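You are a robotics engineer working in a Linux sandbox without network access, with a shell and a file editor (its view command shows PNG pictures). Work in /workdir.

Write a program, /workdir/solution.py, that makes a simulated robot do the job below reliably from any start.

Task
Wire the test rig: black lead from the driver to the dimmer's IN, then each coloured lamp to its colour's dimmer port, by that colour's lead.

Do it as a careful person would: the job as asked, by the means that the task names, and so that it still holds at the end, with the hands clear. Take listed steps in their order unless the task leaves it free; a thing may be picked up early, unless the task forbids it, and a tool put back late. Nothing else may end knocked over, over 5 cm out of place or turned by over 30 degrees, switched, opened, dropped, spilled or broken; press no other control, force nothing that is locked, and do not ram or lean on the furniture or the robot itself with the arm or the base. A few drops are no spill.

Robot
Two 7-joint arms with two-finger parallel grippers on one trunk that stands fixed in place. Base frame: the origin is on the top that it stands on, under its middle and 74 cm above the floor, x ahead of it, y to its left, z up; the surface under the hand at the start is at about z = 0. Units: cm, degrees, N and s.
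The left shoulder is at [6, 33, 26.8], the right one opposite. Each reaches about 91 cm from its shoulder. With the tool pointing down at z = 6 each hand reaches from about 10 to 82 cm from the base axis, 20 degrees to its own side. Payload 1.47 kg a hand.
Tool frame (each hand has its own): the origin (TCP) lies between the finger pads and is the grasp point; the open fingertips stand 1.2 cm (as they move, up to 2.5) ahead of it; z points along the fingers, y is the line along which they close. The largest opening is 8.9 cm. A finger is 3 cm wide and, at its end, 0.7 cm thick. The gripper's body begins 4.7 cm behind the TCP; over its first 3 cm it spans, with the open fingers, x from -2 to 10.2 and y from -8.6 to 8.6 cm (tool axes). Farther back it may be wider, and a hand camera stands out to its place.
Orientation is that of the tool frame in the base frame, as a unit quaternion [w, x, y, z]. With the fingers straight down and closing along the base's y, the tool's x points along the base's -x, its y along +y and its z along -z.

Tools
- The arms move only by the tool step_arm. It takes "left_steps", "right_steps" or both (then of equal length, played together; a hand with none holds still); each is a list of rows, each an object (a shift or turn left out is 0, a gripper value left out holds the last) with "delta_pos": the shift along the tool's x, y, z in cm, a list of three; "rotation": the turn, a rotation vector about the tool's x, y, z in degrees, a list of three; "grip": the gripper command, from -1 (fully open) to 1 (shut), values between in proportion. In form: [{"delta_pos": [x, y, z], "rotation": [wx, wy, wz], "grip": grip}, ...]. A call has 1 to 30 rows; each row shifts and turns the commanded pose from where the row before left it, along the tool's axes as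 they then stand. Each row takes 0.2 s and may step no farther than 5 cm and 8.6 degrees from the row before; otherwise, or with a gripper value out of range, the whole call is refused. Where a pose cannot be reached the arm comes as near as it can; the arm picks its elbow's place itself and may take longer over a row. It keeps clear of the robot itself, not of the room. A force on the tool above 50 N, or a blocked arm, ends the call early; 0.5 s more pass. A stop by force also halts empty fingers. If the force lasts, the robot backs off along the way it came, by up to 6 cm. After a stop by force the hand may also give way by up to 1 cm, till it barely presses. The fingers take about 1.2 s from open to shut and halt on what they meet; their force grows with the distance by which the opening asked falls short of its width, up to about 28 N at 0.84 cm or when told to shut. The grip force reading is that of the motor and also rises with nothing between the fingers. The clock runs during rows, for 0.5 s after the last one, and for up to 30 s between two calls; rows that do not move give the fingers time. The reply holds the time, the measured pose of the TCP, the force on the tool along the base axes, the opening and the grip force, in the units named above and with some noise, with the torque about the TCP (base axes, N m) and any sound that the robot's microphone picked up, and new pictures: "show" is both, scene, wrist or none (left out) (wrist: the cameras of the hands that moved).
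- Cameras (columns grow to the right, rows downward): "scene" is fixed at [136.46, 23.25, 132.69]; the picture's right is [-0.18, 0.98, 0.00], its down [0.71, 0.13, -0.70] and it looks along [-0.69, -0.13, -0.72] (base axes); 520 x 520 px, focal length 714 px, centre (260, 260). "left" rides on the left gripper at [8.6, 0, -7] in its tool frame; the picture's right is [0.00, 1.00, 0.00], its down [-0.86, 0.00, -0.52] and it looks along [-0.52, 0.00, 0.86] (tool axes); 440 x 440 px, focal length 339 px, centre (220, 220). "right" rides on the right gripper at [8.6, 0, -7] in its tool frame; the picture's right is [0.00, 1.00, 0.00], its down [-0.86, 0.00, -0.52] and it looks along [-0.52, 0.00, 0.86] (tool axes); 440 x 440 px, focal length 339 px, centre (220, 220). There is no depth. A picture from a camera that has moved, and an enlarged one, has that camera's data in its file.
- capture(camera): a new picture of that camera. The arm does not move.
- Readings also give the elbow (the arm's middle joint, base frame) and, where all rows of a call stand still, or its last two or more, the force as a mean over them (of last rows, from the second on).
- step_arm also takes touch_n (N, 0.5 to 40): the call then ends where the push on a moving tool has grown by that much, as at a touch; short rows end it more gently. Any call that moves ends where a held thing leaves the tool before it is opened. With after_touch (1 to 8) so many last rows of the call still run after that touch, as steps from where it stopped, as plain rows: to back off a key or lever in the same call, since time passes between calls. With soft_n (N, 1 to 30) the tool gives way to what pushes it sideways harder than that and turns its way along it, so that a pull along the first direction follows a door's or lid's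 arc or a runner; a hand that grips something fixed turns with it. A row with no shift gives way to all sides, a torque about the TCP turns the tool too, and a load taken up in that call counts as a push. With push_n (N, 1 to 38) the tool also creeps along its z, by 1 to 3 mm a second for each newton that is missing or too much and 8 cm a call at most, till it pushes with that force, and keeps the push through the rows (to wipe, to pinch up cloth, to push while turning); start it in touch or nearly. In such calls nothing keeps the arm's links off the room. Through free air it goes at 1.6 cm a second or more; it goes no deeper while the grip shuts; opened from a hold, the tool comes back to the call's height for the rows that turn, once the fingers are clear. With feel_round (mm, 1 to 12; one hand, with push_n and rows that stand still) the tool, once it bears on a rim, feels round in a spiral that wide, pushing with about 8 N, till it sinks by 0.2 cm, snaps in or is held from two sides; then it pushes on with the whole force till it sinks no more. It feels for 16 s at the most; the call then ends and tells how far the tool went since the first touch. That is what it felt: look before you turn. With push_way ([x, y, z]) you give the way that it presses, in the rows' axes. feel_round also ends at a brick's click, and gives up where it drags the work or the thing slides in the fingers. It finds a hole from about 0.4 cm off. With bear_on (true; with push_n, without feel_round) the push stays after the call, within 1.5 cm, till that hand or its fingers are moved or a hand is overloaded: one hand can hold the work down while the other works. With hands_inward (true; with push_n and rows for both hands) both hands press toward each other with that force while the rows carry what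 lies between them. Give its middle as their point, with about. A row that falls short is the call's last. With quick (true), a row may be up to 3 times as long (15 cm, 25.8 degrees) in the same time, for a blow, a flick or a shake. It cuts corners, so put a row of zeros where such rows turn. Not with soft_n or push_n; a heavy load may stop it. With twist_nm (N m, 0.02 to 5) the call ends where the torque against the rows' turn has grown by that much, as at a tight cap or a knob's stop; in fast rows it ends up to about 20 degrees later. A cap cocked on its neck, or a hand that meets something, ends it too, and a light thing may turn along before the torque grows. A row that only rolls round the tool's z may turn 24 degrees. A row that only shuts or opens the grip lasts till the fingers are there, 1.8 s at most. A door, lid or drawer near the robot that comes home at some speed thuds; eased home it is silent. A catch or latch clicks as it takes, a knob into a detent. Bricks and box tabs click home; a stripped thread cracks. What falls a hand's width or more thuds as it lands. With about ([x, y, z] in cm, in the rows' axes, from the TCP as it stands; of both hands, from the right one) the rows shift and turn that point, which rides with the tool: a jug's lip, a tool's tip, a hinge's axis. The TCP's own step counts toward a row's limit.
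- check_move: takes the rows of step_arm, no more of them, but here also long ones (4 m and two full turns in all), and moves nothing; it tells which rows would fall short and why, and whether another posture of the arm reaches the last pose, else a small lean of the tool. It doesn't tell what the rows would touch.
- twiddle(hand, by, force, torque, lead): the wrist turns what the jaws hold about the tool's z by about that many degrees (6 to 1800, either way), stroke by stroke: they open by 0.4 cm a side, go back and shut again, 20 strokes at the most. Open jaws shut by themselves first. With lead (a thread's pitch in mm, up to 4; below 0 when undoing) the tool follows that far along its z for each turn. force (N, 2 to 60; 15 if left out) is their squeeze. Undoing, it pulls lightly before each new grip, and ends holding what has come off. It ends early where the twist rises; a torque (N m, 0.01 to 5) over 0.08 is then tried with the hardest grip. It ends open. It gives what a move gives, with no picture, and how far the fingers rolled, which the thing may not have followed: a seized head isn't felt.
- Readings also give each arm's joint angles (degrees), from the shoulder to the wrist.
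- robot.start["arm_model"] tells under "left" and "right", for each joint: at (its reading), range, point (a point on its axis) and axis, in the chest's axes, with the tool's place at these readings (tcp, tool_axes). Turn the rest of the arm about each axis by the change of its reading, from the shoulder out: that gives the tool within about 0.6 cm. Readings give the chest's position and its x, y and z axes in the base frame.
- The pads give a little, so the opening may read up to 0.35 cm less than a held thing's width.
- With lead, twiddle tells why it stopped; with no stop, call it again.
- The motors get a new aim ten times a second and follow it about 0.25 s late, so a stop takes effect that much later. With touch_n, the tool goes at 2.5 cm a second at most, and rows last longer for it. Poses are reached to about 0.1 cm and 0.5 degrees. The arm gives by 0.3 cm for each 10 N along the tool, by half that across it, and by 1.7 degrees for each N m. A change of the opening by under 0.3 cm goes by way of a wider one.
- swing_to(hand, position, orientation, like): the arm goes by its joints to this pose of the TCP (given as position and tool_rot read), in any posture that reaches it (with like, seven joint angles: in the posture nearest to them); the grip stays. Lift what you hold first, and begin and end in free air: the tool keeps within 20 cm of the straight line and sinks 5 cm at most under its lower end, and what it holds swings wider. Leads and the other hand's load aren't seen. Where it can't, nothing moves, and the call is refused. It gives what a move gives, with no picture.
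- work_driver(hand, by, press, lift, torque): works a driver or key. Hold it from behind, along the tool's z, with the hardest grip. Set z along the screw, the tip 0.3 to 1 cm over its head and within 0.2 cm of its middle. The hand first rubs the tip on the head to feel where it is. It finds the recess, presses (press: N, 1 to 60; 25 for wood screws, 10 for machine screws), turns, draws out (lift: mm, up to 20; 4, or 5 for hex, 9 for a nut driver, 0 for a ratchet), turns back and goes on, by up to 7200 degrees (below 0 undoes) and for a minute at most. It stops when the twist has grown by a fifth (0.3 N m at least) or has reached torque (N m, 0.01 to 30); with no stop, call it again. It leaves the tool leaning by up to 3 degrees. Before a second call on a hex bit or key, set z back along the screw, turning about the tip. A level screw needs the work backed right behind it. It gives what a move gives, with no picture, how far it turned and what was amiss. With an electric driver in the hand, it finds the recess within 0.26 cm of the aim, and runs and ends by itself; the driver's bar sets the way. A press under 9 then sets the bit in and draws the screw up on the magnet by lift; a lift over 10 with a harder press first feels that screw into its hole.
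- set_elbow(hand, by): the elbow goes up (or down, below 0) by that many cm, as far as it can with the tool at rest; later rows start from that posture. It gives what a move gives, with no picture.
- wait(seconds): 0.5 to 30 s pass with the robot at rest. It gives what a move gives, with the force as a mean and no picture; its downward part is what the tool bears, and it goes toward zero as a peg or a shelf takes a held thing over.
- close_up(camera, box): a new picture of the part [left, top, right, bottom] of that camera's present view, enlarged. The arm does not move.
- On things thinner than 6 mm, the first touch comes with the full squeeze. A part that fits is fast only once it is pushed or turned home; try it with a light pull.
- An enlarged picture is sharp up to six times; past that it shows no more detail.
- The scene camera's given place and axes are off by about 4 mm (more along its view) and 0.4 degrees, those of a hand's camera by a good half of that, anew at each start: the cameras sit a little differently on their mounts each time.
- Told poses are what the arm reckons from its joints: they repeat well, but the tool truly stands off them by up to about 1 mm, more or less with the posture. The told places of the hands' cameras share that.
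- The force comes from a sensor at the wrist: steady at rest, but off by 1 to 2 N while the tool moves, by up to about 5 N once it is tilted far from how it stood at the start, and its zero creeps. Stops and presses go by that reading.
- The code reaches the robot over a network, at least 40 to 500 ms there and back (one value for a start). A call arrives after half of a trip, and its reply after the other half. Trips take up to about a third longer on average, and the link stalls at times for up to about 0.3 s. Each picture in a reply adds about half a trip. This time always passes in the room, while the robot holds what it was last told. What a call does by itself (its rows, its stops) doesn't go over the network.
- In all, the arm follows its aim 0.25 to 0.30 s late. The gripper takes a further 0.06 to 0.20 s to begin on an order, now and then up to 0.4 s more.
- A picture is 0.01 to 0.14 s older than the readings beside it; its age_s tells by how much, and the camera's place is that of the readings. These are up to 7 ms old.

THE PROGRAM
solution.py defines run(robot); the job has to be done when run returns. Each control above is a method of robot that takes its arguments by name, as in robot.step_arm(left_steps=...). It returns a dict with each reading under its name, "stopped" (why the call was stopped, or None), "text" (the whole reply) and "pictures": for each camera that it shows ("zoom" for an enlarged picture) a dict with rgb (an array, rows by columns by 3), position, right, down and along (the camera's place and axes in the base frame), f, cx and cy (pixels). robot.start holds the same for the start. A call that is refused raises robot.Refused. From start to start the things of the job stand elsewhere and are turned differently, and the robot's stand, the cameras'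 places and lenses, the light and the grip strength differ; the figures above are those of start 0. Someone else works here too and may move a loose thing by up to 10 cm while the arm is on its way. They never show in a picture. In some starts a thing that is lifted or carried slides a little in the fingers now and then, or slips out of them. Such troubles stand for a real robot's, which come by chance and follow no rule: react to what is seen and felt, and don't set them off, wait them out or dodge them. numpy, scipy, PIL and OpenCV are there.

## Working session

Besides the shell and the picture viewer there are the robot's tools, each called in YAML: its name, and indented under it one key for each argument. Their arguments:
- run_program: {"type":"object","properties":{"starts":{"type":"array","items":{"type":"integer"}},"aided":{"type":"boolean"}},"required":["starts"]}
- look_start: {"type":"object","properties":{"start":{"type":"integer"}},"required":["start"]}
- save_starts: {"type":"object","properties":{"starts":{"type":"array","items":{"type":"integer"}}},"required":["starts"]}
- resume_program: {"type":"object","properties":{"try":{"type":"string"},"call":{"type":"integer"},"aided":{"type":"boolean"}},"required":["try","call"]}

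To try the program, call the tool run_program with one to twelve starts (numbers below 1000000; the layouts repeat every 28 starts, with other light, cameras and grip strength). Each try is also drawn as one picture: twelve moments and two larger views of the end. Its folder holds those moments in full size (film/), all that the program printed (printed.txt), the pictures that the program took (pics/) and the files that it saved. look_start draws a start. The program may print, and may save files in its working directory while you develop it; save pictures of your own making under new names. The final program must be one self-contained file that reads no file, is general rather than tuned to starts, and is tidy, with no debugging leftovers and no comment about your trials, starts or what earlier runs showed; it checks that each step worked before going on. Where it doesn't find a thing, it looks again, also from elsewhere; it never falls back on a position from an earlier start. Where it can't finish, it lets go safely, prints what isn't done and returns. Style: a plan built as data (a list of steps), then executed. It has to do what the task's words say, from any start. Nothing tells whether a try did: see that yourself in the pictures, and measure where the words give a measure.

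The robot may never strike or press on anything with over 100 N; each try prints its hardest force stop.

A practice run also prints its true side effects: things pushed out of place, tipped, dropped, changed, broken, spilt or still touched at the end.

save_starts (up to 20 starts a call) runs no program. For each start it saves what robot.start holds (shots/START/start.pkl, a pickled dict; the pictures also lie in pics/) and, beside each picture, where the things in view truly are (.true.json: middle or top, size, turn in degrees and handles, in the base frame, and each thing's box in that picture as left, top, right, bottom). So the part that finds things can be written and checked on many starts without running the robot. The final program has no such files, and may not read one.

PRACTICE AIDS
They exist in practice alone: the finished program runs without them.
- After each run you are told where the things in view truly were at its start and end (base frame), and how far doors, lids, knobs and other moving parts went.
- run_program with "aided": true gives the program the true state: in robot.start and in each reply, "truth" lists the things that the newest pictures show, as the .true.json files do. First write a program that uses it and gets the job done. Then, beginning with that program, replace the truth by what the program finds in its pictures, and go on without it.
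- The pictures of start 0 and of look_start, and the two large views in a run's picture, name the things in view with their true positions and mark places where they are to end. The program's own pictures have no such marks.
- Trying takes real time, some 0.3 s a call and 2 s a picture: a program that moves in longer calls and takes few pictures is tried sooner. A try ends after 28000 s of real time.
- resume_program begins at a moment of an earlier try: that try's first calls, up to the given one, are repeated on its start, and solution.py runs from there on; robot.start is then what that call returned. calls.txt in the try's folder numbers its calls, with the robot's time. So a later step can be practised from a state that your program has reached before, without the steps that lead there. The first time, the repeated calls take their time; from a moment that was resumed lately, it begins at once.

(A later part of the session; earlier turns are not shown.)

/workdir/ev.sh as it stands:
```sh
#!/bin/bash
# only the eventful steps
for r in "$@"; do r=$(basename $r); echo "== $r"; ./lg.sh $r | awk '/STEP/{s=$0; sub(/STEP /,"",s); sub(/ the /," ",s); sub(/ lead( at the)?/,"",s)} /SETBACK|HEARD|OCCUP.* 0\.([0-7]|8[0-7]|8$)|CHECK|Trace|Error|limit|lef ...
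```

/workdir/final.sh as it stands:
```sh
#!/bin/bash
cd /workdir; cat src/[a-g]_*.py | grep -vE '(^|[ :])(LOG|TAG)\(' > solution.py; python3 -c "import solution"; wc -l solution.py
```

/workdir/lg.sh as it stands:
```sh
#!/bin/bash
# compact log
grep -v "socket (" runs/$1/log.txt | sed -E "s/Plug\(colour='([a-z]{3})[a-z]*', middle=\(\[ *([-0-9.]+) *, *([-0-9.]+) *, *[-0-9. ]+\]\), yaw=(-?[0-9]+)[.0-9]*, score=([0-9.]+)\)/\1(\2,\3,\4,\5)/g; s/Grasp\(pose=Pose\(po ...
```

run_program:
  starts: [700016,100039,100011,100047,100001,18,100051,100058]

```text
start 700016: the program ran to its end; ended at 519 s after 259 calls; force stops 0; side effects: none; picture: runs/034_start700016/film.png
truly, at the start (base frame, cm): blue lead middle [41.7, 11.6, 0.2]; blue plug middle [43.5, -7.8, 0.7], turned -68.0 degrees; blue plug middle [39.8, 30.9, 0.7], turned 108.0 degrees; black lead middle [32.2, -14.1, 0.2]; black plug middle [29.5, -33.1, 0.7], turned -80.0 degrees; black plug middle [37.2, 4.5, 0.7], turned 78.0 degrees; yellow lead middle [34.3, 8.0, 0.3]; yellow plug middle [35.0, -17.9, 0.7], turned -143.0 degrees; yellow plug middle [33.9, 33.9, 0.7], turned 122.0 degrees; red lead middle [28.3, 14.4, 0.2]; red plug middle [28.7, -11.6, 0.7], turned -95.0 degrees; red plug middle [27.8, 40.4, 0.7], turned 89.0 degrees
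truly, at the end (base frame, cm): blue lead middle [35.6, 18.1, 2.2]; blue plug middle [25.6, 12.2, 4.3], turned -160.0 degrees; blue plug middle [25.6, 24.5, 4.3], turned -155.0 degrees; black lead middle [35.0, -7.1, 2.0]; black plug middle [25.6, -14.9, 4.2], turned -42.0 degrees; black plug middle [25.6, -2.1, 4.2], turned 165.0 degrees; yellow lead middle [35.6, 20.0, 1.7]; yellow plug middle [25.6, 2.6, 4.3], turned 174.0 degrees; yellow plug middle [25.6, 37.5, 4.2], turned 135.0 degrees; red lead middle [35.8, -10.3, 1.7]; red plug middle [25.6, -27.5, 4.3], turned 154.0 degrees; red plug middle [25.6, 7.4, 4.3], turned 164.0 degrees
The rig is wired.

start 100039: the program ran to its end; ended at 437 s after 245 calls; force stops 0; side effects: none; picture: runs/034_start100039/film.png
truly, at the start (base frame, cm): blue lead middle [44.3, 13.2, 0.2]; blue plug middle [44.8, -6.3, 0.7], turned -71.0 degrees; blue plug middle [43.7, 32.7, 0.7], turned 104.0 degrees; black lead middle [35.8, -13.8, 0.4]; black plug middle [34.3, -33.1, 0.7], turned -107.0 degrees; black plug middle [40.3, 5.0, 0.7], turned 80.0 degrees; yellow lead middle [35.7, 5.9, 0.2]; yellow plug middle [36.8, -19.6, 0.7], turned -76.0 degrees; yellow plug middle [34.4, 31.6, 0.7], turned 107.0 degrees; red lead middle [29.0, -0.1, 0.2]; red plug middle [28.8, -26.0, 0.7], turned -97.0 degrees; red plug middle [29.1, 25.9, 0.7], turned 88.0 degrees; round joiner middle [37.8, -49.0, 1.1], turned 90.0 degrees; dimmer cover middle [30.3, -51.5, 0.8], turned 90.0 degrees
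truly, at the end (base frame, cm): blue lead middle [35.6, 13.2, 2.2]; blue plug middle [25.6, 7.2, 4.3], turned -155.0 degrees; blue plug middle [25.6, 19.5, 4.3], turned -151.0 degrees; black lead middle [35.6, -13.5, 2.3]; black plug middle [25.6, -20.0, 4.3], turned 152.0 degrees; black plug middle [25.6, -7.2, 4.3], turned -152.0 degrees; yellow lead middle [35.7, 14.9, 1.7]; yellow plug middle [25.6, -2.4, 4.3], turned 147.0 degrees; yellow plug middle [25.6, 32.5, 4.2], turned 147.0 degrees; red lead middle [35.8, -15.1, 1.7]; red plug middle [25.6, -32.5, 4.3], turned 128.0 degrees; red plug middle [25.6, 2.4, 4.3], turned -175.0 degrees; round joiner middle [37.8, -49.0, 1.1], turned 90.0 degrees
The rig is wired.

start 100011: the program ran to its end; ended at 405 s after 246 calls; force stops 0; side effects: none; picture: runs/034_start100011/film.png
truly, at the start (base frame, cm): blue lead middle [44.3, 13.2, 0.2]; blue plug middle [44.8, -6.3, 0.7], turned -71.0 degrees; blue plug middle [43.7, 32.7, 0.7], turned 104.0 degrees; black lead middle [35.8, -13.8, 0.4]; black plug middle [34.3, -33.1, 0.7], turned -107.0 degrees; black plug middle [40.3, 5.0, 0.7], turned 80.0 degrees; yellow lead middle [35.7, 5.9, 0.2]; yellow plug middle [36.8, -19.6, 0.7], turned -76.0 degrees; yellow plug middle [34.4, 31.6, 0.7], turned 107.0 degrees; red lead middle [29.0, -0.1, 0.2]; red plug middle [28.8, -26.0, 0.7], turned -97.0 degrees; red plug middle [29.1, 25.9, 0.7], turned 88.0 degrees
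truly, at the end (base frame, cm): blue lead middle [35.6, 13.2, 2.2]; blue plug middle [25.6, 7.2, 4.3], turned -167.0 degrees; blue plug middle [25.6, 19.5, 4.3], turned -163.0 degrees; black lead middle [35.5, -13.6, 2.3]; black plug middle [25.6, -20.0, 4.3], turned 165.0 degrees; black plug middle [25.6, -7.2, 4.3], turned 177.0 degrees; yellow lead middle [35.7, 15.0, 1.8]; yellow plug middle [25.6, -2.4, 4.3], turned -161.0 degrees; yellow plug middle [25.6, 32.5, 4.2], turned -172.0 degrees; red lead middle [35.8, -15.1, 1.7]; red plug middle [25.6, -32.5, 4.3], turned 119.0 degrees; red plug middle [25.6, 2.4, 4.3], turned 171.0 degrees
The rig is wired.

start 100047: the program ran to its end; ended at 381 s after 229 calls; force stops 0; side effects: none; picture: runs/034_start100047/film.png
truly, at the start (base frame, cm): blue lead middle [39.6, 21.3, 0.2]; blue plug middle [42.6, 2.0, 0.7], turned -64.0 degrees; blue plug middle [36.5, 40.5, 0.7], turned 112.0 degrees; black lead middle [44.9, 2.7, 0.2]; black plug middle [43.3, -16.7, 0.7], turned -76.0 degrees; black plug middle [46.4, 22.1, 0.7], turned 102.0 degrees; yellow lead middle [36.5, -1.0, 0.2]; yellow plug middle [37.1, -27.0, 0.7], turned -88.0 degrees; yellow plug middle [35.9, 24.9, 0.7], turned 112.0 degrees; red lead middle [30.7, -3.4, 0.2]; red plug middle [29.4, -29.3, 0.7], turned -99.0 degrees; red plug middle [31.9, 22.6, 0.7], turned 85.0 degrees; round joiner middle [37.8, -44.0, 1.1], turned 90.0 degrees
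truly, at the end (base frame, cm): blue lead middle [35.6, 18.2, 2.3]; blue plug middle [25.6, 12.2, 4.3], turned -177.0 degrees; blue plug middle [25.6, 24.5, 4.3], turned -176.0 degrees; black lead middle [35.2, -7.2, 2.1]; black plug middle [25.6, -15.0, 4.2], turned 165.0 degrees; black plug middle [25.6, -2.1, 4.2], turned -126.0 degrees; yellow lead middle [35.8, 20.0, 1.7]; yellow plug middle [25.6, 2.6, 4.3], turned -173.0 degrees; yellow plug middle [25.6, 37.5, 4.2], turned 156.0 degrees; red lead middle [35.7, -10.0, 1.7]; red plug middle [25.6, -27.5, 4.3], turned 171.0 degrees; red plug middle [25.6, 7.4, 4.3], turned 168.0 degrees; round joiner middle [37.8, -44.0, 1.1], turned 90.0 degrees
The rig is wired.

start 100001: the program ran to its end; ended at 368 s after 227 calls; force stops 0; side effects: none; picture: runs/034_start100001/film.png
truly, at the start (base frame, cm): blue lead middle [39.1, 6.9, 0.3]; blue plug middle [33.9, -11.6, 0.7], turned -115.0 degrees; blue plug middle [41.0, 26.3, 0.7], turned 59.0 degrees; black lead middle [37.9, -11.3, 0.2]; black plug middle [39.3, -30.8, 0.7], turned -61.0 degrees; black plug middle [36.1, 8.1, 0.7], turned 130.0 degrees; yellow lead middle [39.3, 3.3, 0.4]; yellow plug middle [42.4, -22.3, 0.7], turned -48.0 degrees; yellow plug middle [35.4, 29.0, 0.7], turned 114.0 degrees; red lead middle [32.4, -6.8, 0.2]; red plug middle [32.9, -32.7, 0.7], turned -97.0 degrees; red plug middle [31.7, 19.2, 0.7], turned 91.0 degrees
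truly, at the end (base frame, cm): blue lead middle [35.6, 12.5, 2.2]; blue plug middle [25.6, 7.2, 4.3], turned -161.0 degrees; blue plug middle [25.6, 19.5, 4.2], turned -149.0 degrees; black lead middle [35.4, -13.5, 2.2]; black plug middle [25.6, -20.0, 4.3], turned 141.0 degrees; black plug middle [25.6, -7.2, 4.3], turned 167.0 degrees; yellow lead middle [35.7, 15.1, 1.7]; yellow plug middle [25.6, -2.4, 4.3], turned 172.0 degrees; yellow plug middle [25.6, 32.5, 4.2], turned 173.0 degrees; red lead middle [35.5, -15.4, 1.5]; red plug middle [25.6, -32.5, 4.3], turned 173.0 degrees; red plug middle [25.6, 2.4, 4.2], turned -175.0 degrees
The rig is wired.

start 18: the program ran to its end; ended at 377 s after 229 calls; force stops 0; side effects: none; picture: runs/034_start18/film.png
truly, at the start (base frame, cm): blue lead middle [46.0, 17.7, 0.2]; blue plug middle [46.9, -1.7, 0.7], turned -70.0 degrees; blue plug middle [45.0, 37.2, 0.7], turned 105.0 degrees; black lead middle [33.6, -12.2, 0.4]; black plug middle [34.0, -31.4, 0.7], turned -98.0 degrees; black plug middle [37.7, 6.6, 0.8], turned 76.0 degrees; yellow lead middle [35.9, 6.5, 0.2]; yellow plug middle [38.5, -19.0, 0.7], turned -68.0 degrees; yellow plug middle [34.7, 32.2, 0.7], turned 101.0 degrees; red lead middle [30.3, 13.3, 0.2]; red plug middle [31.3, -12.7, 0.7], turned -109.0 degrees; red plug middle [29.1, 39.2, 0.7], turned 92.0 degrees
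truly, at the end (base frame, cm): blue lead middle [35.6, 18.2, 2.2]; blue plug middle [25.6, 12.2, 4.3], turned -166.0 degrees; blue plug middle [25.6, 24.5, 4.3], turned 174.0 degrees; black lead middle [35.5, -8.6, 2.1]; black plug middle [25.6, -15.0, 4.2], turned 144.0 degrees; black plug middle [25.6, -2.2, 4.3], turned -175.0 degrees; yellow lead middle [35.7, 19.9, 1.8]; yellow plug middle [25.6, 2.6, 4.3], turned 178.0 degrees; yellow plug middle [25.6, 37.5, 4.2], turned -179.0 degrees; red lead middle [35.9, -10.2, 1.9]; red plug middle [25.6, -27.5, 4.3], turned 116.0 degrees; red plug middle [25.6, 7.4, 4.3], turned -163.0 degrees; round joiner middle [37.8, -44.0, 1.1], turned 90.0 degrees
The rig is wired.

start 100051: the program ran to its end; ended at 682 s after 366 calls; force stops 0; side effects: none; picture: runs/034_start100051/film.png
truly, at the start (base frame, cm): blue lead middle [45.0, 18.5, 0.2]; blue plug middle [46.4, -0.9, 0.7], turned -69.0 degrees; blue plug middle [43.6, 38.0, 0.7], turned 107.0 degrees; black lead middle [37.0, 1.8, 0.2]; black plug middle [40.7, -17.2, 0.7], turned -65.0 degrees; black plug middle [33.1, 20.7, 0.7], turned 128.0 degrees; yellow lead middle [36.7, -0.6, 0.3]; yellow plug middle [36.4, -26.4, 0.7], turned -70.0 degrees; yellow plug middle [37.7, 25.2, 0.7], turned 39.0 degrees; red lead middle [34.1, 9.7, 0.3]; red plug middle [30.3, -15.9, 0.7], turned -128.0 degrees; red plug middle [37.9, 35.3, 0.7], turned 84.0 degrees
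truly, at the end (base frame, cm): blue lead middle [35.6, 18.2, 2.2]; blue plug middle [25.6, 12.2, 4.3], turned -174.0 degrees; blue plug middle [25.6, 24.5, 4.3], turned -143.0 degrees; black lead middle [34.2, -4.9, 1.9]; black plug middle [25.5, -15.0, 4.2], turned -47.0 degrees; black plug middle [25.5, -2.2, 4.2], turned -52.0 degrees; yellow lead middle [35.7, 20.7, 1.7]; yellow plug middle [25.6, 2.6, 4.3], turned -168.0 degrees; yellow plug middle [25.5, 37.5, 4.2], turned 150.0 degrees; red lead middle [35.9, -9.8, 1.8]; red plug middle [25.7, -27.5, 4.2], turned -156.0 degrees; red plug middle [25.6, 7.4, 4.3], turned -180.0 degrees; round joiner middle [37.8, -44.0, 1.1], turned 90.0 degrees
The rig is wired.

start 100058: the program ran to its end; ended at 427 s after 240 calls; force stops 0; side effects: none; picture: runs/034_start100058/film.png
truly, at the start (base frame, cm): blue lead middle [38.0, 14.9, 0.2]; blue plug middle [37.1, -4.5, 0.7], turned -76.0 degrees; blue plug middle [39.0, 34.3, 0.7], turned 100.0 degrees; black lead middle [40.0, 5.6, 0.5]; black plug middle [42.1, -13.7, 0.7], turned -34.0 degrees; black plug middle [35.1, 24.3, 0.8], turned 113.0 degrees; yellow lead middle [39.3, 4.7, 0.2]; yellow plug middle [35.1, -20.8, 0.7], turned -103.0 degrees; yellow plug middle [43.2, 30.3, 0.7], turned 96.0 degrees; red lead middle [30.2, -2.1, 0.2]; red plug middle [32.9, -27.9, 0.7], turned -90.0 degrees; red plug middle [27.4, 23.7, 0.7], turned 94.0 degrees
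truly, at the end (base frame, cm): blue lead middle [35.6, 18.2, 2.2]; blue plug middle [25.6, 12.2, 4.3], turned 168.0 degrees; blue plug middle [25.6, 24.5, 4.3], turned 160.0 degrees; black lead middle [35.5, -8.5, 2.2]; black plug middle [25.6, -15.0, 4.3], turned 168.0 degrees; black plug middle [25.6, -2.2, 4.3], turned -150.0 degrees; yellow lead middle [35.8, 20.0, 1.7]; yellow plug middle [25.6, 2.6, 4.3], turned 168.0 degrees; yellow plug middle [25.6, 37.5, 4.2], turned 117.0 degrees; red lead middle [35.3, -10.5, 1.5]; red plug middle [25.6, -27.5, 4.3], turned -174.0 degrees; red plug middle [25.6, 7.4, 4.3], turned 170.0 degrees
The rig is wired.
```

```bash
cd /workdir && ./ev.sh runs/034_* | grep -v OCCUP; ./final.sh && md5sum solution.py && cp solution.py final_v2.txt && diff final_v1.txt solution.py; python3 -m pyflakes solution.py 2>&1 | head
```

```text
== 034_start100001
[177 p53 t278] plug in blue dimmer: the lead could not be taken on its own
[188 p57 t299] plug in blue dimmer: FREED
== 034_start100011
[20 p11 t28] lay out red: FREED
[33 p14 t51] lay out red: FREED
[115 p35 t187] plug in yellow dimmer: FREED
== 034_start100039
[20 p11 t30] lay out red: FREED
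[33 p14 t53] lay out red: FREED
[116 p35 t203] plug in yellow dimmer: FREED
== 034_start100047
[20 p11 t27] lay out red: FREED
[101 p32 t169] plug in yellow dimmer: FREED
== 034_start100051
[42 p17 t71] plug in black dimmer: the lead could not be taken on its own
[55 p21 t95] plug in black dimmer: FREED
[70 p25 t126] plug in black dimmer: FREED
[137 p43 t250] plug in yellow dimmer: the lead snagged
[153 p47 t288] plug in yellow dimmer: FREED
[221 p65 t423] plug in red dimmer: FREED
[258 p75 t493] plug in blue lamp: FREED
[293 p84 t555] plug in blue dimmer: FREED
== 034_start100058
[20 p11 t30] lay out red: FREED
[100 p32 t178] plug in yellow dimmer: FREED
[204 p60 t362] plug in blue dimmer: FREED
== 034_start18
[20 p11 t27] lay out red: FREED
[101 p32 t162] plug in yellow dimmer: FREED
== 034_start700016
[20 p11 t34] lay out red: FREED
[35 p14 t62] lay out red: FREED
[48 p17 t89] lay out black: FREED
[128 p38 t247] plug in yellow dimmer: FREED
1439 solution.py
390d6efa3e515d3f7a15274b492f90b4  solution.py
131,138c131,141
< def balanced(rgb):
<     """The picture without its colour cast, judged by its grey parts."""
<     pixels = rgb[::4, ::4].reshape(-1, 3)
<     top = pixels.max(1)
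<     grey = pixels[(top - pixels.min(1) < 0.25 * top) & (top > 50) & (top < 245)]
<     if len(grey) < 50:
<         return rgb
<     return rgb / np.float32(np.median(grey / grey.mean(1, keepdims=True), 0))
---
> def colour_cast(rgb):
>     """A camera's gain for each channel, from a picture that shows mostly grey things."""
>     pixels = np.float32(rgb).reshape(-1, 3)
>     lit = pixels[(pixels.max(1) > 50) & (pixels.max(1) < 245)]
>     return np.median(lit / lit.mean(1, keepdims=True), 0)
> 
> 
> def balanced(rgb, cast):
>     """The picture without the cast; an overexposed channel counts as the brightest, so that white stays white."""
>     even = np.float32(rgb / cast)
>     return np.where(rgb > 251, even.max(2, keepdims=True), even)
170c173
<     rgb = balanced(view.rgb)
---
>     rgb = view.rgb
174,175c177,178
<     inner = np.array([view.sample(places + 0.7 * SOCKET_RADIUS * s, rgb) for s in spokes])
<     outer = np.array([view.sample(places + 1.17 * SOCKET_RADIUS * s, rgb) for s in spokes])
---
>     inner = np.array([view.sample(places + 0.7 * SOCKET_RADIUS * s) for s in spokes])
>     outer = np.array([view.sample(places + 1.17 * SOCKET_RADIUS * s) for s in spokes])
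313,314c316
<         self.picture = balanced(view.rgb)
<         self.rgb = view.at(pixels, self.picture)
---
>         self.rgb = view.at(pixels)
415c417
<         match = looks_like(self.view.sample(spots, self.picture), name[0]) & self.view.shows(spots)
---
>         match = looks_like(self.view.sample(spots), name[0]) & self.view.shows(spots)
783a786
>         self.cast = {}
882a886
>         """A new picture, freed of the colour cast that the camera had in its first look at the table."""
884,885c888,893
<             return self.robot.capture(camera=hand)["pictures"][hand]
<         return self.robot.close_up(camera=hand, box=[int(b) for b in box])["pictures"]["zoom"]
---
>             picture = self.robot.capture(camera=hand)["pictures"][hand]
>         else:
>             picture = self.robot.close_up(camera=hand, box=[int(b) for b in box])["pictures"]["zoom"]
>         if hand not in self.cast:
>             self.cast[hand] = colour_cast(picture["rgb"])
>         return {**picture, "rgb": balanced(picture["rgb"], self.cast[hand])}
python3.13: No module named pyflakes
```

run_program:
  starts: [800016,800017,800018,800019,800020,800021,800022,800023,800024,800025]

```text
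start 800016: the program ran to its end; ended at 501 s after 303 calls; force stops 0; side effects: none; picture: runs/035_start800016/film.png
truly, at the start (base frame, cm): blue lead middle [45.6, 11.1, 0.2]; blue plug middle [43.8, -8.3, 0.7], turned -78.0 degrees; blue plug middle [47.4, 30.5, 0.7], turned 97.0 degrees; black lead middle [39.5, -4.5, 0.2]; black plug middle [41.8, -23.9, 0.7], turned -66.0 degrees; black plug middle [37.2, 14.8, 0.7], turned 113.0 degrees; yellow lead middle [34.3, 0.5, 0.2]; yellow plug middle [31.9, -25.4, 0.7], turned -179.0 degrees; yellow plug middle [36.5, 26.4, 0.7], turned 111.0 degrees; red lead middle [32.2, 7.9, 0.3]; red plug middle [33.6, -18.1, 0.7], turned -85.0 degrees; red plug middle [30.8, 33.8, 0.7], turned 152.0 degrees; round joiner middle [37.8, -39.0, 1.1], turned 90.0 degrees
truly, at the end (base frame, cm): blue lead middle [35.6, 23.2, 2.2]; blue plug middle [25.6, 17.2, 4.3], turned -173.0 degrees; blue plug middle [25.6, 29.5, 4.3], turned -146.0 degrees; black lead middle [35.4, -3.6, 2.1]; black plug middle [25.6, -10.0, 4.2], turned 158.0 degrees; black plug middle [25.6, 2.8, 4.3], turned -178.0 degrees; yellow lead middle [35.8, 24.7, 1.7]; yellow plug middle [25.6, 7.6, 4.2], turned 176.0 degrees; yellow plug middle [25.6, 42.5, 4.2], turned 148.0 degrees; red lead middle [35.9, -5.2, 2.2]; red plug middle [25.6, -22.5, 4.3], turned 163.0 degrees; red plug middle [25.6, 12.4, 4.3], turned -163.0 degrees; round joiner middle [37.8, -39.0, 1.1], turned 90.0 degrees
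The rig is wired.

start 800017: the program ran to its end; ended at 349 s after 217 calls; force stops 0; side effects: none; picture: runs/035_start800017/film.png
truly, at the start (base frame, cm): blue lead middle [43.2, 18.6, 0.2]; blue plug middle [46.6, -0.6, 0.7], turned -63.0 degrees; blue plug middle [39.8, 37.8, 0.7], turned 112.0 degrees; black lead middle [42.1, -1.0, 0.2]; black plug middle [44.4, -20.3, 0.7], turned -65.0 degrees; black plug middle [39.7, 18.4, 0.7], turned 114.0 degrees; yellow lead middle [36.0, 4.6, 0.2]; yellow plug middle [35.6, -21.4, 0.7], turned -90.0 degrees; yellow plug middle [36.2, 30.6, 0.7], turned 110.0 degrees; red lead middle [31.5, 7.0, 0.2]; red plug middle [32.1, -19.0, 0.7], turned -95.0 degrees; red plug middle [30.7, 33.0, 0.7], turned 89.0 degrees
truly, at the end (base frame, cm): blue lead middle [35.6, 18.1, 2.2]; blue plug middle [25.6, 12.2, 4.3], turned -168.0 degrees; blue plug middle [25.6, 24.5, 4.3], turned -154.0 degrees; black lead middle [35.5, -8.5, 2.3]; black plug middle [25.6, -15.0, 4.3], turned 176.0 degrees; black plug middle [25.6, -2.2, 4.3], turned 169.0 degrees; yellow lead middle [35.7, 20.0, 1.8]; yellow plug middle [25.6, 2.6, 4.3], turned 179.0 degrees; yellow plug middle [25.6, 37.5, 4.2], turned 168.0 degrees; red lead middle [35.8, -10.2, 1.7]; red plug middle [25.6, -27.5, 4.3], turned 117.0 degrees; red plug middle [25.6, 7.4, 4.3], turned -173.0 degrees; round joiner middle [37.8, -44.0, 1.1], turned 90.0 degrees
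The rig is wired.

start 800018: the program ran to its end; ended at 512 s after 253 calls; force stops 0; side effects: none; picture: runs/035_start800018/film.png
truly, at the start (base frame, cm): blue lead middle [35.7, 17.4, 0.2]; blue plug middle [32.5, -1.8, 0.7], turned -97.0 degrees; blue plug middle [38.9, 36.6, 0.7], turned 100.0 degrees; black lead middle [41.0, -3.2, 0.2]; black plug middle [40.4, -22.6, 0.7], turned -82.0 degrees; black plug middle [41.9, 16.2, 0.7], turned 110.0 degrees; yellow lead middle [34.9, 10.9, 0.3]; yellow plug middle [42.4, -13.7, 0.7], turned -71.0 degrees; yellow plug middle [29.5, 36.0, 0.7], turned 58.0 degrees; red lead middle [29.5, -1.9, 0.2]; red plug middle [28.0, -27.9, 0.7], turned -117.0 degrees; red plug middle [30.9, 24.0, 0.7], turned 104.0 degrees
truly, at the end (base frame, cm): blue lead middle [35.6, 18.3, 2.2]; blue plug middle [25.6, 12.2, 4.3], turned -162.0 degrees; blue plug middle [25.6, 24.5, 4.3], turned -162.0 degrees; black lead middle [35.5, -7.2, 2.1]; black plug middle [25.6, -14.9, 4.2], turned -42.0 degrees; black plug middle [25.6, -2.2, 4.3], turned 161.0 degrees; yellow lead middle [35.9, 19.8, 1.7]; yellow plug middle [25.6, 2.6, 4.3], turned 169.0 degrees; yellow plug middle [25.6, 37.5, 4.2], turned -147.0 degrees; red lead middle [35.2, -11.0, 1.5]; red plug middle [25.6, -27.5, 4.3], turned 171.0 degrees; red plug middle [25.6, 7.4, 4.3], turned 180.0 degrees
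The rig is wired.

start 800019: the program ran to its end; ended at 373 s after 227 calls; force stops 0; side effects: none; picture: runs/035_start800019/film.png
truly, at the start (base frame, cm): blue lead middle [39.6, 21.2, 0.2]; blue plug middle [42.6, 2.0, 0.7], turned -64.0 degrees; blue plug middle [36.6, 40.5, 0.7], turned 111.0 degrees; black lead middle [44.9, 2.7, 0.2]; black plug middle [43.3, -16.7, 0.7], turned -76.0 degrees; black plug middle [46.4, 22.1, 0.7], turned 102.0 degrees; yellow lead middle [36.5, -1.1, 0.2]; yellow plug middle [37.1, -27.0, 0.7], turned -88.0 degrees; yellow plug middle [35.9, 24.9, 0.7], turned 112.0 degrees; red lead middle [30.7, -3.4, 0.2]; red plug middle [29.3, -29.3, 0.7], turned -99.0 degrees; red plug middle [31.9, 22.6, 0.7], turned 85.0 degrees
truly, at the end (base frame, cm): blue lead middle [35.6, 18.1, 2.2]; blue plug middle [25.6, 12.2, 4.3], turned -170.0 degrees; blue plug middle [25.6, 24.5, 4.3], turned -178.0 degrees; black lead middle [35.1, -7.0, 2.0]; black plug middle [25.6, -15.0, 4.2], turned 156.0 degrees; black plug middle [25.6, -2.1, 4.2], turned -146.0 degrees; yellow lead middle [35.8, 19.9, 1.8]; yellow plug middle [25.6, 2.6, 4.3], turned 172.0 degrees; yellow plug middle [25.6, 37.5, 4.2], turned 170.0 degrees; red lead middle [35.9, -9.8, 1.7]; red plug middle [25.6, -27.5, 4.3], turned 168.0 degrees; red plug middle [25.6, 7.4, 4.3], turned 175.0 degrees
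The rig is wired.

start 800020: the program ran to its end; ended at 412 s after 229 calls; force stops 0; side effects: none; picture: runs/035_start800020/film.png
truly, at the start (base frame, cm): blue lead middle [43.1, 17.6, 0.2]; blue plug middle [42.8, -1.9, 0.7], turned -74.0 degrees; blue plug middle [43.4, 37.1, 0.7], turned 102.0 degrees; black lead middle [41.0, 11.0, 0.2]; black plug middle [40.9, -8.5, 0.7], turned -72.0 degrees; black plug middle [41.1, 30.5, 0.7], turned 107.0 degrees; yellow lead middle [27.2, 14.1, 0.2]; yellow plug middle [27.2, -11.9, 0.7], turned -89.0 degrees; yellow plug middle [27.0, 40.0, 0.7], turned 111.0 degrees; red lead middle [31.3, 2.6, 0.2]; red plug middle [31.5, -23.3, 0.7], turned -96.0 degrees; red plug middle [31.0, 28.6, 0.7], turned 88.0 degrees
truly, at the end (base frame, cm): blue lead middle [35.6, 18.2, 2.3]; blue plug middle [25.6, 12.2, 4.3], turned -167.0 degrees; blue plug middle [25.6, 24.5, 4.3], turned 169.0 degrees; black lead middle [33.8, -4.6, 3.1]; black plug middle [25.6, -15.0, 4.2], turned 140.0 degrees; black plug middle [25.6, -2.1, 4.3], turned -173.0 degrees; yellow lead middle [35.2, 18.8, 1.7]; yellow plug middle [25.6, 2.6, 4.3], turned 177.0 degrees; yellow plug middle [25.6, 37.5, 4.3], turned 156.0 degrees; red lead middle [35.6, -10.4, 1.6]; red plug middle [25.6, -27.5, 4.3], turned 163.0 degrees; red plug middle [25.6, 7.4, 4.3], turned -168.0 degrees
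The rig is wired.

start 800021: the program ran to its end; ended at 541 s after 302 calls; force stops 0; side effects: none; picture: runs/035_start800021/film.png
truly, at the start (base frame, cm): blue lead middle [43.4, 3.4, 0.4]; blue plug middle [41.7, -16.0, 0.8], turned -97.0 degrees; blue plug middle [43.9, 22.9, 0.7], turned -5.0 degrees; black lead middle [41.8, -7.0, 0.2]; black plug middle [46.4, -26.0, 0.7], turned -59.0 degrees; black plug middle [36.9, 11.8, 0.7], turned 106.0 degrees; yellow lead middle [37.7, 5.6, 0.2]; yellow plug middle [32.8, -19.8, 0.7], turned -106.0 degrees; yellow plug middle [41.0, 31.3, 0.7], turned 110.0 degrees; red lead middle [33.0, -2.0, 0.3]; red plug middle [36.4, -27.6, 0.7], turned -167.0 degrees; red plug middle [30.4, 23.8, 0.7], turned 127.0 degrees
truly, at the end (base frame, cm): blue lead middle [35.6, 18.0, 2.2]; blue plug middle [25.6, 12.2, 4.3], turned -172.0 degrees; blue plug middle [25.6, 24.5, 4.3], turned -141.0 degrees; black lead middle [35.5, -8.7, 2.1]; black plug middle [25.6, -15.0, 4.2], turned 105.0 degrees; black plug middle [25.6, -2.2, 4.2], turned 134.0 degrees; yellow lead middle [35.9, 20.2, 1.6]; yellow plug middle [25.6, 2.6, 4.2], turned -178.0 degrees; yellow plug middle [25.6, 37.5, 4.2], turned 99.0 degrees; red lead middle [34.5, -8.6, 1.9]; red plug middle [25.6, -27.5, 4.2], turned -89.0 degrees; red plug middle [25.6, 7.4, 4.3], turned 90.0 degrees
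The rig is wired.

start 800022: the program ran to its end; ended at 394 s after 239 calls; force stops 0; side effects: none; picture: runs/035_start800022/film.png
truly, at the start (base frame, cm): blue lead middle [46.1, 9.6, 0.2]; blue plug middle [46.9, -9.9, 0.7], turned -71.0 degrees; blue plug middle [45.3, 29.0, 0.7], turned 105.0 degrees; black lead middle [41.5, 0.0, 0.2]; black plug middle [45.3, -19.1, 0.7], turned -60.0 degrees; black plug middle [37.6, 19.1, 0.7], turned 118.0 degrees; yellow lead middle [36.8, 4.1, 0.2]; yellow plug middle [39.7, -21.7, 0.7], turned -82.0 degrees; yellow plug middle [33.8, 29.9, 0.7], turned 117.0 degrees; red lead middle [27.6, 11.4, 0.2]; red plug middle [27.9, -14.6, 0.7], turned -95.0 degrees; red plug middle [27.2, 37.3, 0.7], turned 89.0 degrees
truly, at the end (base frame, cm): blue lead middle [35.6, 18.1, 2.2]; blue plug middle [25.6, 12.2, 4.3], turned -170.0 degrees; blue plug middle [25.6, 24.5, 4.3], turned -171.0 degrees; black lead middle [35.5, -8.5, 2.1]; black plug middle [25.6, -15.0, 4.2], turned 138.0 degrees; black plug middle [25.6, -2.2, 4.3], turned -145.0 degrees; yellow lead middle [35.7, 19.9, 1.7]; yellow plug middle [25.6, 2.6, 4.3], turned -163.0 degrees; yellow plug middle [25.6, 37.5, 4.2], turned 150.0 degrees; red lead middle [35.8, -10.2, 1.9]; red plug middle [25.6, -27.5, 4.3], turned -178.0 degrees; red plug middle [25.6, 7.4, 4.3], turned 167.0 degrees; round joiner middle [37.8, -44.0, 1.1], turned 90.0 degrees
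The rig is wired.

start 800023: the program ran to its end; ended at 560 s after 296 calls; force stops 0; side effects: none; picture: runs/035_start800023/film.png
truly, at the start (base frame, cm): blue lead middle [45.0, 18.5, 0.2]; blue plug middle [46.4, -0.9, 0.7], turned -69.0 degrees; blue plug middle [43.6, 38.0, 0.7], turned 107.0 degrees; black lead middle [37.0, 1.8, 0.2]; black plug middle [40.7, -17.2, 0.7], turned -65.0 degrees; black plug middle [33.1, 20.7, 0.7], turned 128.0 degrees; yellow lead middle [36.7, -0.6, 0.3]; yellow plug middle [36.4, -26.4, 0.7], turned -70.0 degrees; yellow plug middle [37.7, 25.2, 0.7], turned 39.0 degrees; red lead middle [34.1, 9.7, 0.3]; red plug middle [30.3, -15.9, 0.7], turned -128.0 degrees; red plug middle [37.9, 35.3, 0.7], turned 84.0 degrees
truly, at the end (base frame, cm): blue lead middle [35.6, 18.2, 2.2]; blue plug middle [25.6, 12.2, 4.3], turned -179.0 degrees; blue plug middle [25.6, 24.5, 4.3], turned -174.0 degrees; black lead middle [35.3, -7.7, 2.0]; black plug middle [25.6, -15.0, 4.2], turned -156.0 degrees; black plug middle [25.6, -2.2, 4.2], turned -179.0 degrees; yellow lead middle [35.7, 19.7, 1.7]; yellow plug middle [25.6, 2.6, 4.3], turned 178.0 degrees; yellow plug middle [25.6, 37.5, 4.2], turned -171.0 degrees; red lead middle [36.1, -10.2, 2.1]; red plug middle [25.6, -27.5, 4.3], turned -160.0 degrees; red plug middle [25.6, 7.4, 4.3], turned -174.0 degrees
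The rig is wired.

start 800024: the program ran to its end; ended at 526 s after 284 calls; force stops 0; side effects: none; picture: runs/035_start800024/film.png
truly, at the start (base frame, cm): blue lead middle [44.1, 16.2, 0.2]; blue plug middle [44.5, -3.3, 0.7], turned -72.0 degrees; blue plug middle [43.6, 35.6, 0.7], turned 104.0 degrees; black lead middle [41.2, -3.7, 0.2]; black plug middle [40.6, -23.1, 0.7], turned -73.0 degrees; black plug middle [41.8, 15.8, 0.7], turned 105.0 degrees; yellow lead middle [27.6, 12.9, 0.2]; yellow plug middle [27.1, -13.1, 0.7], turned -90.0 degrees; yellow plug middle [27.9, 38.9, 0.7], turned 110.0 degrees; red lead middle [30.9, -1.4, 0.2]; red plug middle [29.6, -27.3, 0.7], turned -99.0 degrees; red plug middle [32.1, 24.6, 0.7], turned 85.0 degrees
truly, at the end (base frame, cm): blue lead middle [35.6, 18.2, 2.2]; blue plug middle [25.6, 12.2, 4.3], turned 170.0 degrees; blue plug middle [25.6, 24.5, 4.3], turned -178.0 degrees; black lead middle [35.5, -8.9, 2.1]; black plug middle [25.6, -15.0, 4.2], turned 139.0 degrees; black plug middle [25.6, -2.2, 4.2], turned 167.0 degrees; yellow lead middle [35.7, 19.9, 1.7]; yellow plug middle [25.6, 2.6, 4.3], turned -157.0 degrees; yellow plug middle [25.6, 37.5, 4.2], turned 161.0 degrees; red lead middle [35.8, -10.3, 2.1]; red plug middle [25.6, -27.5, 4.3], turned 175.0 degrees; red plug middle [25.6, 7.4, 4.3], turned 171.0 degrees
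The rig is wired.

start 800025: the program ran to its end; ended at 418 s after 254 calls; force stops 0; side effects: none; picture: runs/035_start800025/film.png
truly, at the start (base frame, cm): blue lead middle [44.9, 2.5, 0.2]; blue plug middle [43.0, -16.9, 0.7], turned -79.0 degrees; blue plug middle [46.9, 21.9, 0.7], turned 97.0 degrees; black lead middle [37.5, 0.2, 0.2]; black plug middle [37.6, -19.3, 0.7], turned -73.0 degrees; black plug middle [37.4, 19.7, 0.7], turned 105.0 degrees; yellow lead middle [33.9, -3.4, 0.3]; yellow plug middle [36.2, -29.3, 0.7], turned -108.0 degrees; yellow plug middle [30.9, 22.4, 0.7], turned 126.0 degrees; red lead middle [33.5, 9.8, 0.2]; red plug middle [29.1, -15.7, 0.7], turned -100.0 degrees; red plug middle [38.2, 35.1, 0.7], turned 83.0 degrees
truly, at the end (base frame, cm): blue lead middle [35.6, 18.1, 2.3]; blue plug middle [25.6, 12.2, 4.3], turned -161.0 degrees; blue plug middle [25.6, 24.5, 4.3], turned -162.0 degrees; black lead middle [35.4, -8.2, 2.1]; black plug middle [25.6, -15.0, 4.2], turned 169.0 degrees; black plug middle [25.6, -2.2, 4.3], turned 164.0 degrees; yellow lead middle [35.8, 20.5, 1.7]; yellow plug middle [25.6, 2.7, 4.2], turned -153.0 degrees; yellow plug middle [25.6, 37.5, 4.2], turned 153.0 degrees; red lead middle [36.1, -10.1, 1.9]; red plug middle [25.6, -27.5, 4.2], turned 109.0 degrees; red plug middle [25.6, 7.4, 4.3], turned -171.0 degrees
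The rig is wired.
```

run_program:
  starts: [800026,800027,800028,800029,800030,800031,800032,800033,800034]

```text
start 800026: the program ran to its end; ended at 364 s after 233 calls; force stops 0; side effects: none; picture: runs/036_start800026/film.png
truly, at the start (base frame, cm): blue lead middle [44.5, 2.4, 0.2]; blue plug middle [45.6, -17.0, 0.7], turned -70.0 degrees; blue plug middle [43.4, 21.9, 0.7], turned 106.0 degrees; black lead middle [42.7, -5.1, 0.2]; black plug middle [44.8, -24.4, 0.7], turned -65.0 degrees; black plug middle [40.6, 14.3, 0.7], turned 113.0 degrees; yellow lead middle [35.1, 10.0, 0.2]; yellow plug middle [33.2, -15.9, 0.7], turned -93.0 degrees; yellow plug middle [36.9, 35.9, 0.7], turned 106.0 degrees; red lead middle [31.3, 1.9, 0.2]; red plug middle [31.2, -24.1, 0.7], turned -96.0 degrees; red plug middle [31.3, 27.8, 0.7], turned 88.0 degrees
truly, at the end (base frame, cm): blue lead middle [35.6, 18.2, 2.2]; blue plug middle [25.6, 12.2, 4.3], turned 178.0 degrees; blue plug middle [25.6, 24.5, 4.3], turned -150.0 degrees; black lead middle [33.8, -4.6, 3.2]; black plug middle [25.6, -15.0, 4.3], turned 169.0 degrees; black plug middle [25.6, -2.1, 4.3], turned -143.0 degrees; yellow lead middle [35.3, 18.9, 1.7]; yellow plug middle [25.6, 2.6, 4.3], turned -174.0 degrees; yellow plug middle [25.6, 37.5, 4.3], turned 150.0 degrees; red lead middle [35.6, -10.3, 1.6]; red plug middle [25.6, -27.5, 4.3], turned -156.0 degrees; red plug middle [25.6, 7.4, 4.3], turned -147.0 degrees
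The rig is wired.

start 800027: the program ran to its end; ended at 443 s after 239 calls; force stops 0; side effects: none; picture: runs/036_start800027/film.png
truly, at the start (base frame, cm): blue lead middle [37.1, 18.4, 0.2]; blue plug middle [33.2, -0.6, 0.7], turned -89.0 degrees; blue plug middle [42.2, 37.0, 0.7], turned 78.0 degrees; black lead middle [37.5, 2.2, 0.4]; black plug middle [37.8, -16.8, 0.7], turned -21.0 degrees; black plug middle [41.9, 21.1, 0.7], turned -22.0 degrees; yellow lead middle [38.1, 5.4, 0.3]; yellow plug middle [41.7, -20.1, 0.7], turned -115.0 degrees; yellow plug middle [36.1, 31.0, 0.7], turned 165.0 degrees; red lead middle [33.0, -2.4, 0.2]; red plug middle [36.4, -28.1, 0.7], turned -87.0 degrees; red plug middle [29.7, 23.3, 0.7], turned 97.0 degrees; round joiner middle [37.8, -44.0, 1.1], turned 90.0 degrees
truly, at the end (base frame, cm): blue lead middle [35.6, 18.3, 2.2]; blue plug middle [25.6, 12.2, 4.3], turned -162.0 degrees; blue plug middle [25.6, 24.5, 4.3], turned -163.0 degrees; black lead middle [35.5, -8.7, 2.2]; black plug middle [25.6, -15.0, 4.3], turned 169.0 degrees; black plug middle [25.6, -2.2, 4.3], turned 177.0 degrees; yellow lead middle [35.8, 20.1, 1.7]; yellow plug middle [25.6, 2.6, 4.3], turned -164.0 degrees; yellow plug middle [25.6, 37.5, 4.2], turned 153.0 degrees; red lead middle [35.0, -11.3, 1.5]; red plug middle [25.6, -27.5, 4.3], turned 171.0 degrees; red plug middle [25.6, 7.4, 4.3], turned -177.0 degrees; round joiner middle [37.8, -44.0, 1.1], turned 90.0 degrees
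The rig is wired.

start 800028: the program ran to its end; ended at 352 s after 215 calls; force stops 0; side effects: none; picture: runs/036_start800028/film.png
truly, at the start (base frame, cm): blue lead middle [44.6, 18.7, 0.2]; blue plug middle [42.4, -0.7, 0.7], turned -80.0 degrees; blue plug middle [46.9, 38.0, 0.7], turned 96.0 degrees; black lead middle [35.6, 1.5, 0.4]; black plug middle [42.3, -16.4, 0.7], turned -134.0 degrees; black plug middle [35.2, 19.8, 0.7], turned 123.0 degrees; yellow lead middle [37.7, 11.8, 0.2]; yellow plug middle [33.5, -13.8, 0.7], turned -117.0 degrees; yellow plug middle [41.9, 37.5, 0.7], turned 106.0 degrees; red lead middle [31.2, 8.3, 0.2]; red plug middle [28.9, -17.5, 0.7], turned -103.0 degrees; red plug middle [33.5, 34.2, 0.7], turned 83.0 degrees
truly, at the end (base frame, cm): blue lead middle [35.6, 18.2, 2.2]; blue plug middle [25.6, 12.2, 4.3], turned -157.0 degrees; blue plug middle [25.6, 24.5, 4.3], turned -174.0 degrees; black lead middle [33.8, -4.5, 3.1]; black plug middle [25.7, -15.0, 4.2], turned -149.0 degrees; black plug middle [25.6, -2.1, 4.3], turned -140.0 degrees; yellow lead middle [35.3, 19.0, 1.7]; yellow plug middle [25.6, 2.6, 4.3], turned -172.0 degrees; yellow plug middle [25.6, 37.5, 4.3], turned 172.0 degrees; red lead middle [35.6, -10.4, 1.6]; red plug middle [25.6, -27.5, 4.3], turned 151.0 degrees; red plug middle [25.6, 7.4, 4.3], turned 178.0 degrees
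The rig is wired.

start 800029: the program ran to its end; ended at 382 s after 217 calls; force stops 0; side effects: none; picture: runs/036_start800029/film.png
truly, at the start (base frame, cm): blue lead middle [39.1, 6.9, 0.3]; blue plug middle [33.9, -11.6, 0.7], turned -115.0 degrees; blue plug middle [41.0, 26.3, 0.7], turned 59.0 degrees; black lead middle [37.9, -11.3, 0.2]; black plug middle [39.3, -30.8, 0.7], turned -61.0 degrees; black plug middle [36.1, 8.1, 0.7], turned 130.0 degrees; yellow lead middle [39.3, 3.3, 0.4]; yellow plug middle [42.4, -22.3, 0.7], turned -48.0 degrees; yellow plug middle [35.4, 29.0, 0.7], turned 114.0 degrees; red lead middle [32.4, -6.8, 0.2]; red plug middle [32.9, -32.7, 0.7], turned -97.0 degrees; red plug middle [31.7, 19.2, 0.7], turned 91.0 degrees
truly, at the end (base frame, cm): blue lead middle [35.6, 12.9, 2.2]; blue plug middle [25.6, 7.2, 4.3], turned -179.0 degrees; blue plug middle [25.6, 19.5, 4.3], turned -150.0 degrees; black lead middle [35.2, -13.2, 2.1]; black plug middle [25.6, -20.0, 4.3], turned -159.0 degrees; black plug middle [25.6, -7.2, 4.3], turned -148.0 degrees; yellow lead middle [35.7, 15.0, 1.7]; yellow plug middle [25.6, -2.4, 4.3], turned -153.0 degrees; yellow plug middle [25.6, 32.5, 4.2], turned 147.0 degrees; red lead middle [35.5, -15.3, 1.6]; red plug middle [25.6, -32.5, 4.3], turned 175.0 degrees; red plug middle [25.6, 2.4, 4.3], turned 173.0 degrees
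The rig is wired.

start 800030: the program ran to its end; ended at 423 s after 242 calls; force stops 0; side effects: none; picture: runs/036_start800030/film.png
truly, at the start (base frame, cm): blue lead middle [38.0, 14.9, 0.2]; blue plug middle [37.1, -4.5, 0.7], turned -76.0 degrees; blue plug middle [39.0, 34.3, 0.7], turned 100.0 degrees; black lead middle [40.0, 5.6, 0.5]; black plug middle [42.1, -13.7, 0.7], turned -34.0 degrees; black plug middle [35.1, 24.3, 0.8], turned 113.0 degrees; yellow lead middle [39.3, 4.7, 0.2]; yellow plug middle [35.1, -20.8, 0.7], turned -103.0 degrees; yellow plug middle [43.2, 30.3, 0.7], turned 96.0 degrees; red lead middle [30.2, -2.1, 0.2]; red plug middle [32.9, -27.9, 0.7], turned -90.0 degrees; red plug middle [27.4, 23.7, 0.7], turned 94.0 degrees
truly, at the end (base frame, cm): blue lead middle [35.6, 18.1, 2.2]; blue plug middle [25.6, 12.2, 4.3], turned -168.0 degrees; blue plug middle [25.6, 24.5, 4.3], turned -177.0 degrees; black lead middle [35.6, -8.6, 2.2]; black plug middle [25.6, -15.0, 4.2], turned 170.0 degrees; black plug middle [25.6, -2.2, 4.3], turned 177.0 degrees; yellow lead middle [35.8, 20.0, 1.7]; yellow plug middle [25.6, 2.6, 4.3], turned 180.0 degrees; yellow plug middle [25.6, 37.5, 4.2], turned 148.0 degrees; red lead middle [35.3, -10.6, 1.5]; red plug middle [25.6, -27.5, 4.3], turned -176.0 degrees; red plug middle [25.6, 7.4, 4.3], turned 171.0 degrees; round joiner middle [37.8, -44.0, 1.1], turned 90.0 degrees
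The rig is wired.

start 800031: the program ran to its end; ended at 410 s after 242 calls; force stops 0; side effects: none; picture: runs/036_start800031/film.png
truly, at the start (base frame, cm): blue lead middle [43.7, 17.7, 0.2]; blue plug middle [44.8, -1.8, 0.7], turned -70.0 degrees; blue plug middle [42.6, 37.1, 0.7], turned 106.0 degrees; black lead middle [41.3, -2.3, 0.2]; black plug middle [42.6, -21.7, 0.7], turned -68.0 degrees; black plug middle [40.0, 17.1, 0.7], turned 111.0 degrees; yellow lead middle [31.2, -5.8, 0.3]; yellow plug middle [40.7, -29.9, 0.7], turned -80.0 degrees; yellow plug middle [25.7, 19.5, 0.7], turned 107.0 degrees; red lead middle [29.0, 5.8, 0.4]; red plug middle [32.3, -19.6, 0.7], turned -121.0 degrees; red plug middle [28.1, 31.4, 0.7], turned 121.0 degrees
truly, at the end (base frame, cm): blue lead middle [35.6, 18.1, 2.2]; blue plug middle [25.6, 12.2, 4.3], turned -173.0 degrees; blue plug middle [25.6, 24.5, 4.3], turned -171.0 degrees; black lead middle [35.5, -8.7, 2.3]; black plug middle [25.6, -15.0, 4.3], turned -175.0 degrees; black plug middle [25.6, -2.2, 4.3], turned 151.0 degrees; yellow lead middle [35.7, 20.0, 1.8]; yellow plug middle [25.6, 2.6, 4.3], turned 165.0 degrees; yellow plug middle [25.6, 37.5, 4.2], turned 136.0 degrees; red lead middle [35.8, -10.2, 1.7]; red plug middle [25.6, -27.5, 4.3], turned -179.0 degrees; red plug middle [25.6, 7.4, 4.3], turned 170.0 degrees
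The rig is wired.

start 800032: the program ran to its end; ended at 540 s after 312 calls; force stops 0; side effects: none; picture: runs/036_start800032/film.png
truly, at the start (base frame, cm): blue lead middle [41.7, 11.6, 0.2]; blue plug middle [43.5, -7.8, 0.7], turned -68.0 degrees; blue plug middle [39.8, 30.9, 0.7], turned 108.0 degrees; black lead middle [32.2, -14.1, 0.2]; black plug middle [29.5, -33.1, 0.7], turned -80.0 degrees; black plug middle [37.2, 4.5, 0.7], turned 78.0 degrees; yellow lead middle [34.3, 8.0, 0.3]; yellow plug middle [35.0, -17.9, 0.7], turned -143.0 degrees; yellow plug middle [33.9, 33.9, 0.7], turned 122.0 degrees; red lead middle [28.3, 14.4, 0.2]; red plug middle [28.7, -11.6, 0.7], turned -95.0 degrees; red plug middle [27.8, 40.4, 0.7], turned 89.0 degrees
truly, at the end (base frame, cm): blue lead middle [35.7, 18.1, 2.2]; blue plug middle [25.6, 12.2, 4.3], turned -159.0 degrees; blue plug middle [25.6, 24.5, 4.2], turned 155.0 degrees; black lead middle [34.4, -8.1, 1.8]; black plug middle [25.6, -15.0, 4.2], turned 168.0 degrees; black plug middle [25.6, -2.1, 4.2], turned 93.0 degrees; yellow lead middle [35.6, 19.9, 1.7]; yellow plug middle [25.6, 2.6, 4.3], turned 179.0 degrees; yellow plug middle [25.6, 37.5, 4.2], turned 146.0 degrees; red lead middle [35.2, -10.4, 1.5]; red plug middle [25.6, -27.4, 4.3], turned -166.0 degrees; red plug middle [25.6, 7.4, 4.3], turned 173.0 degrees
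The rig is wired.

start 800033: the program ran to its end; ended at 472 s after 273 calls; force stops 0; side effects: none; picture: runs/036_start800033/film.png
truly, at the start (base frame, cm): blue lead middle [45.3, 16.4, 0.2]; blue plug middle [46.3, -3.0, 0.7], turned -70.0 degrees; blue plug middle [44.4, 35.9, 0.7], turned 105.0 degrees; black lead middle [37.7, 6.6, 0.2]; black plug middle [37.7, -12.8, 0.7], turned -72.0 degrees; black plug middle [37.6, 26.1, 0.7], turned 107.0 degrees; yellow lead middle [29.0, 12.8, 0.2]; yellow plug middle [27.9, -13.2, 0.7], turned -91.0 degrees; yellow plug middle [30.0, 38.7, 0.7], turned 108.0 degrees; red lead middle [31.1, -5.0, 0.2]; red plug middle [29.9, -30.9, 0.7], turned -99.0 degrees; red plug middle [32.2, 21.0, 0.7], turned 85.0 degrees
truly, at the end (base frame, cm): blue lead middle [35.6, 18.2, 2.2]; blue plug middle [25.6, 12.2, 4.3], turned -156.0 degrees; blue plug middle [25.6, 24.5, 4.3], turned -151.0 degrees; black lead middle [35.4, -8.6, 2.1]; black plug middle [25.6, -15.0, 4.3], turned -165.0 degrees; black plug middle [25.6, -2.2, 4.3], turned 170.0 degrees; yellow lead middle [35.8, 19.9, 1.7]; yellow plug middle [25.6, 2.6, 4.3], turned 169.0 degrees; yellow plug middle [25.6, 37.5, 4.2], turned -106.0 degrees; red lead middle [36.0, -10.0, 2.3]; red plug middle [25.6, -27.5, 4.3], turned 149.0 degrees; red plug middle [25.6, 7.4, 4.3], turned -172.0 degrees
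The rig is wired.

start 800034: the program ran to its end; ended at 364 s after 230 calls; force stops 0; side effects: none; picture: runs/036_start800034/film.png
truly, at the start (base frame, cm): blue lead middle [46.0, 17.7, 0.2]; blue plug middle [46.9, -1.7, 0.7], turned -70.0 degrees; blue plug middle [45.0, 37.2, 0.7], turned 105.0 degrees; black lead middle [33.6, -12.2, 0.4]; black plug middle [34.0, -31.4, 0.7], turned -98.0 degrees; black plug middle [37.7, 6.6, 0.8], turned 76.0 degrees; yellow lead middle [35.9, 6.5, 0.2]; yellow plug middle [38.5, -19.0, 0.7], turned -68.0 degrees; yellow plug middle [34.7, 32.2, 0.7], turned 101.0 degrees; red lead middle [30.3, 13.3, 0.2]; red plug middle [31.3, -12.7, 0.7], turned -109.0 degrees; red plug middle [29.1, 39.2, 0.7], turned 92.0 degrees
truly, at the end (base frame, cm): blue lead middle [35.6, 18.1, 2.2]; blue plug middle [25.6, 12.2, 4.3], turned 173.0 degrees; blue plug middle [25.6, 24.5, 4.3], turned 153.0 degrees; black lead middle [35.5, -8.5, 2.1]; black plug middle [25.6, -15.0, 4.2], turned -180.0 degrees; black plug middle [25.6, -2.2, 4.3], turned -170.0 degrees; yellow lead middle [35.7, 19.9, 1.8]; yellow plug middle [25.6, 2.6, 4.3], turned -170.0 degrees; yellow plug middle [25.6, 37.5, 4.2], turned 166.0 degrees; red lead middle [35.8, -10.2, 1.9]; red plug middle [25.6, -27.5, 4.3], turned 119.0 degrees; red plug middle [25.6, 7.4, 4.3], turned 160.0 degrees
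The rig is wired.
```

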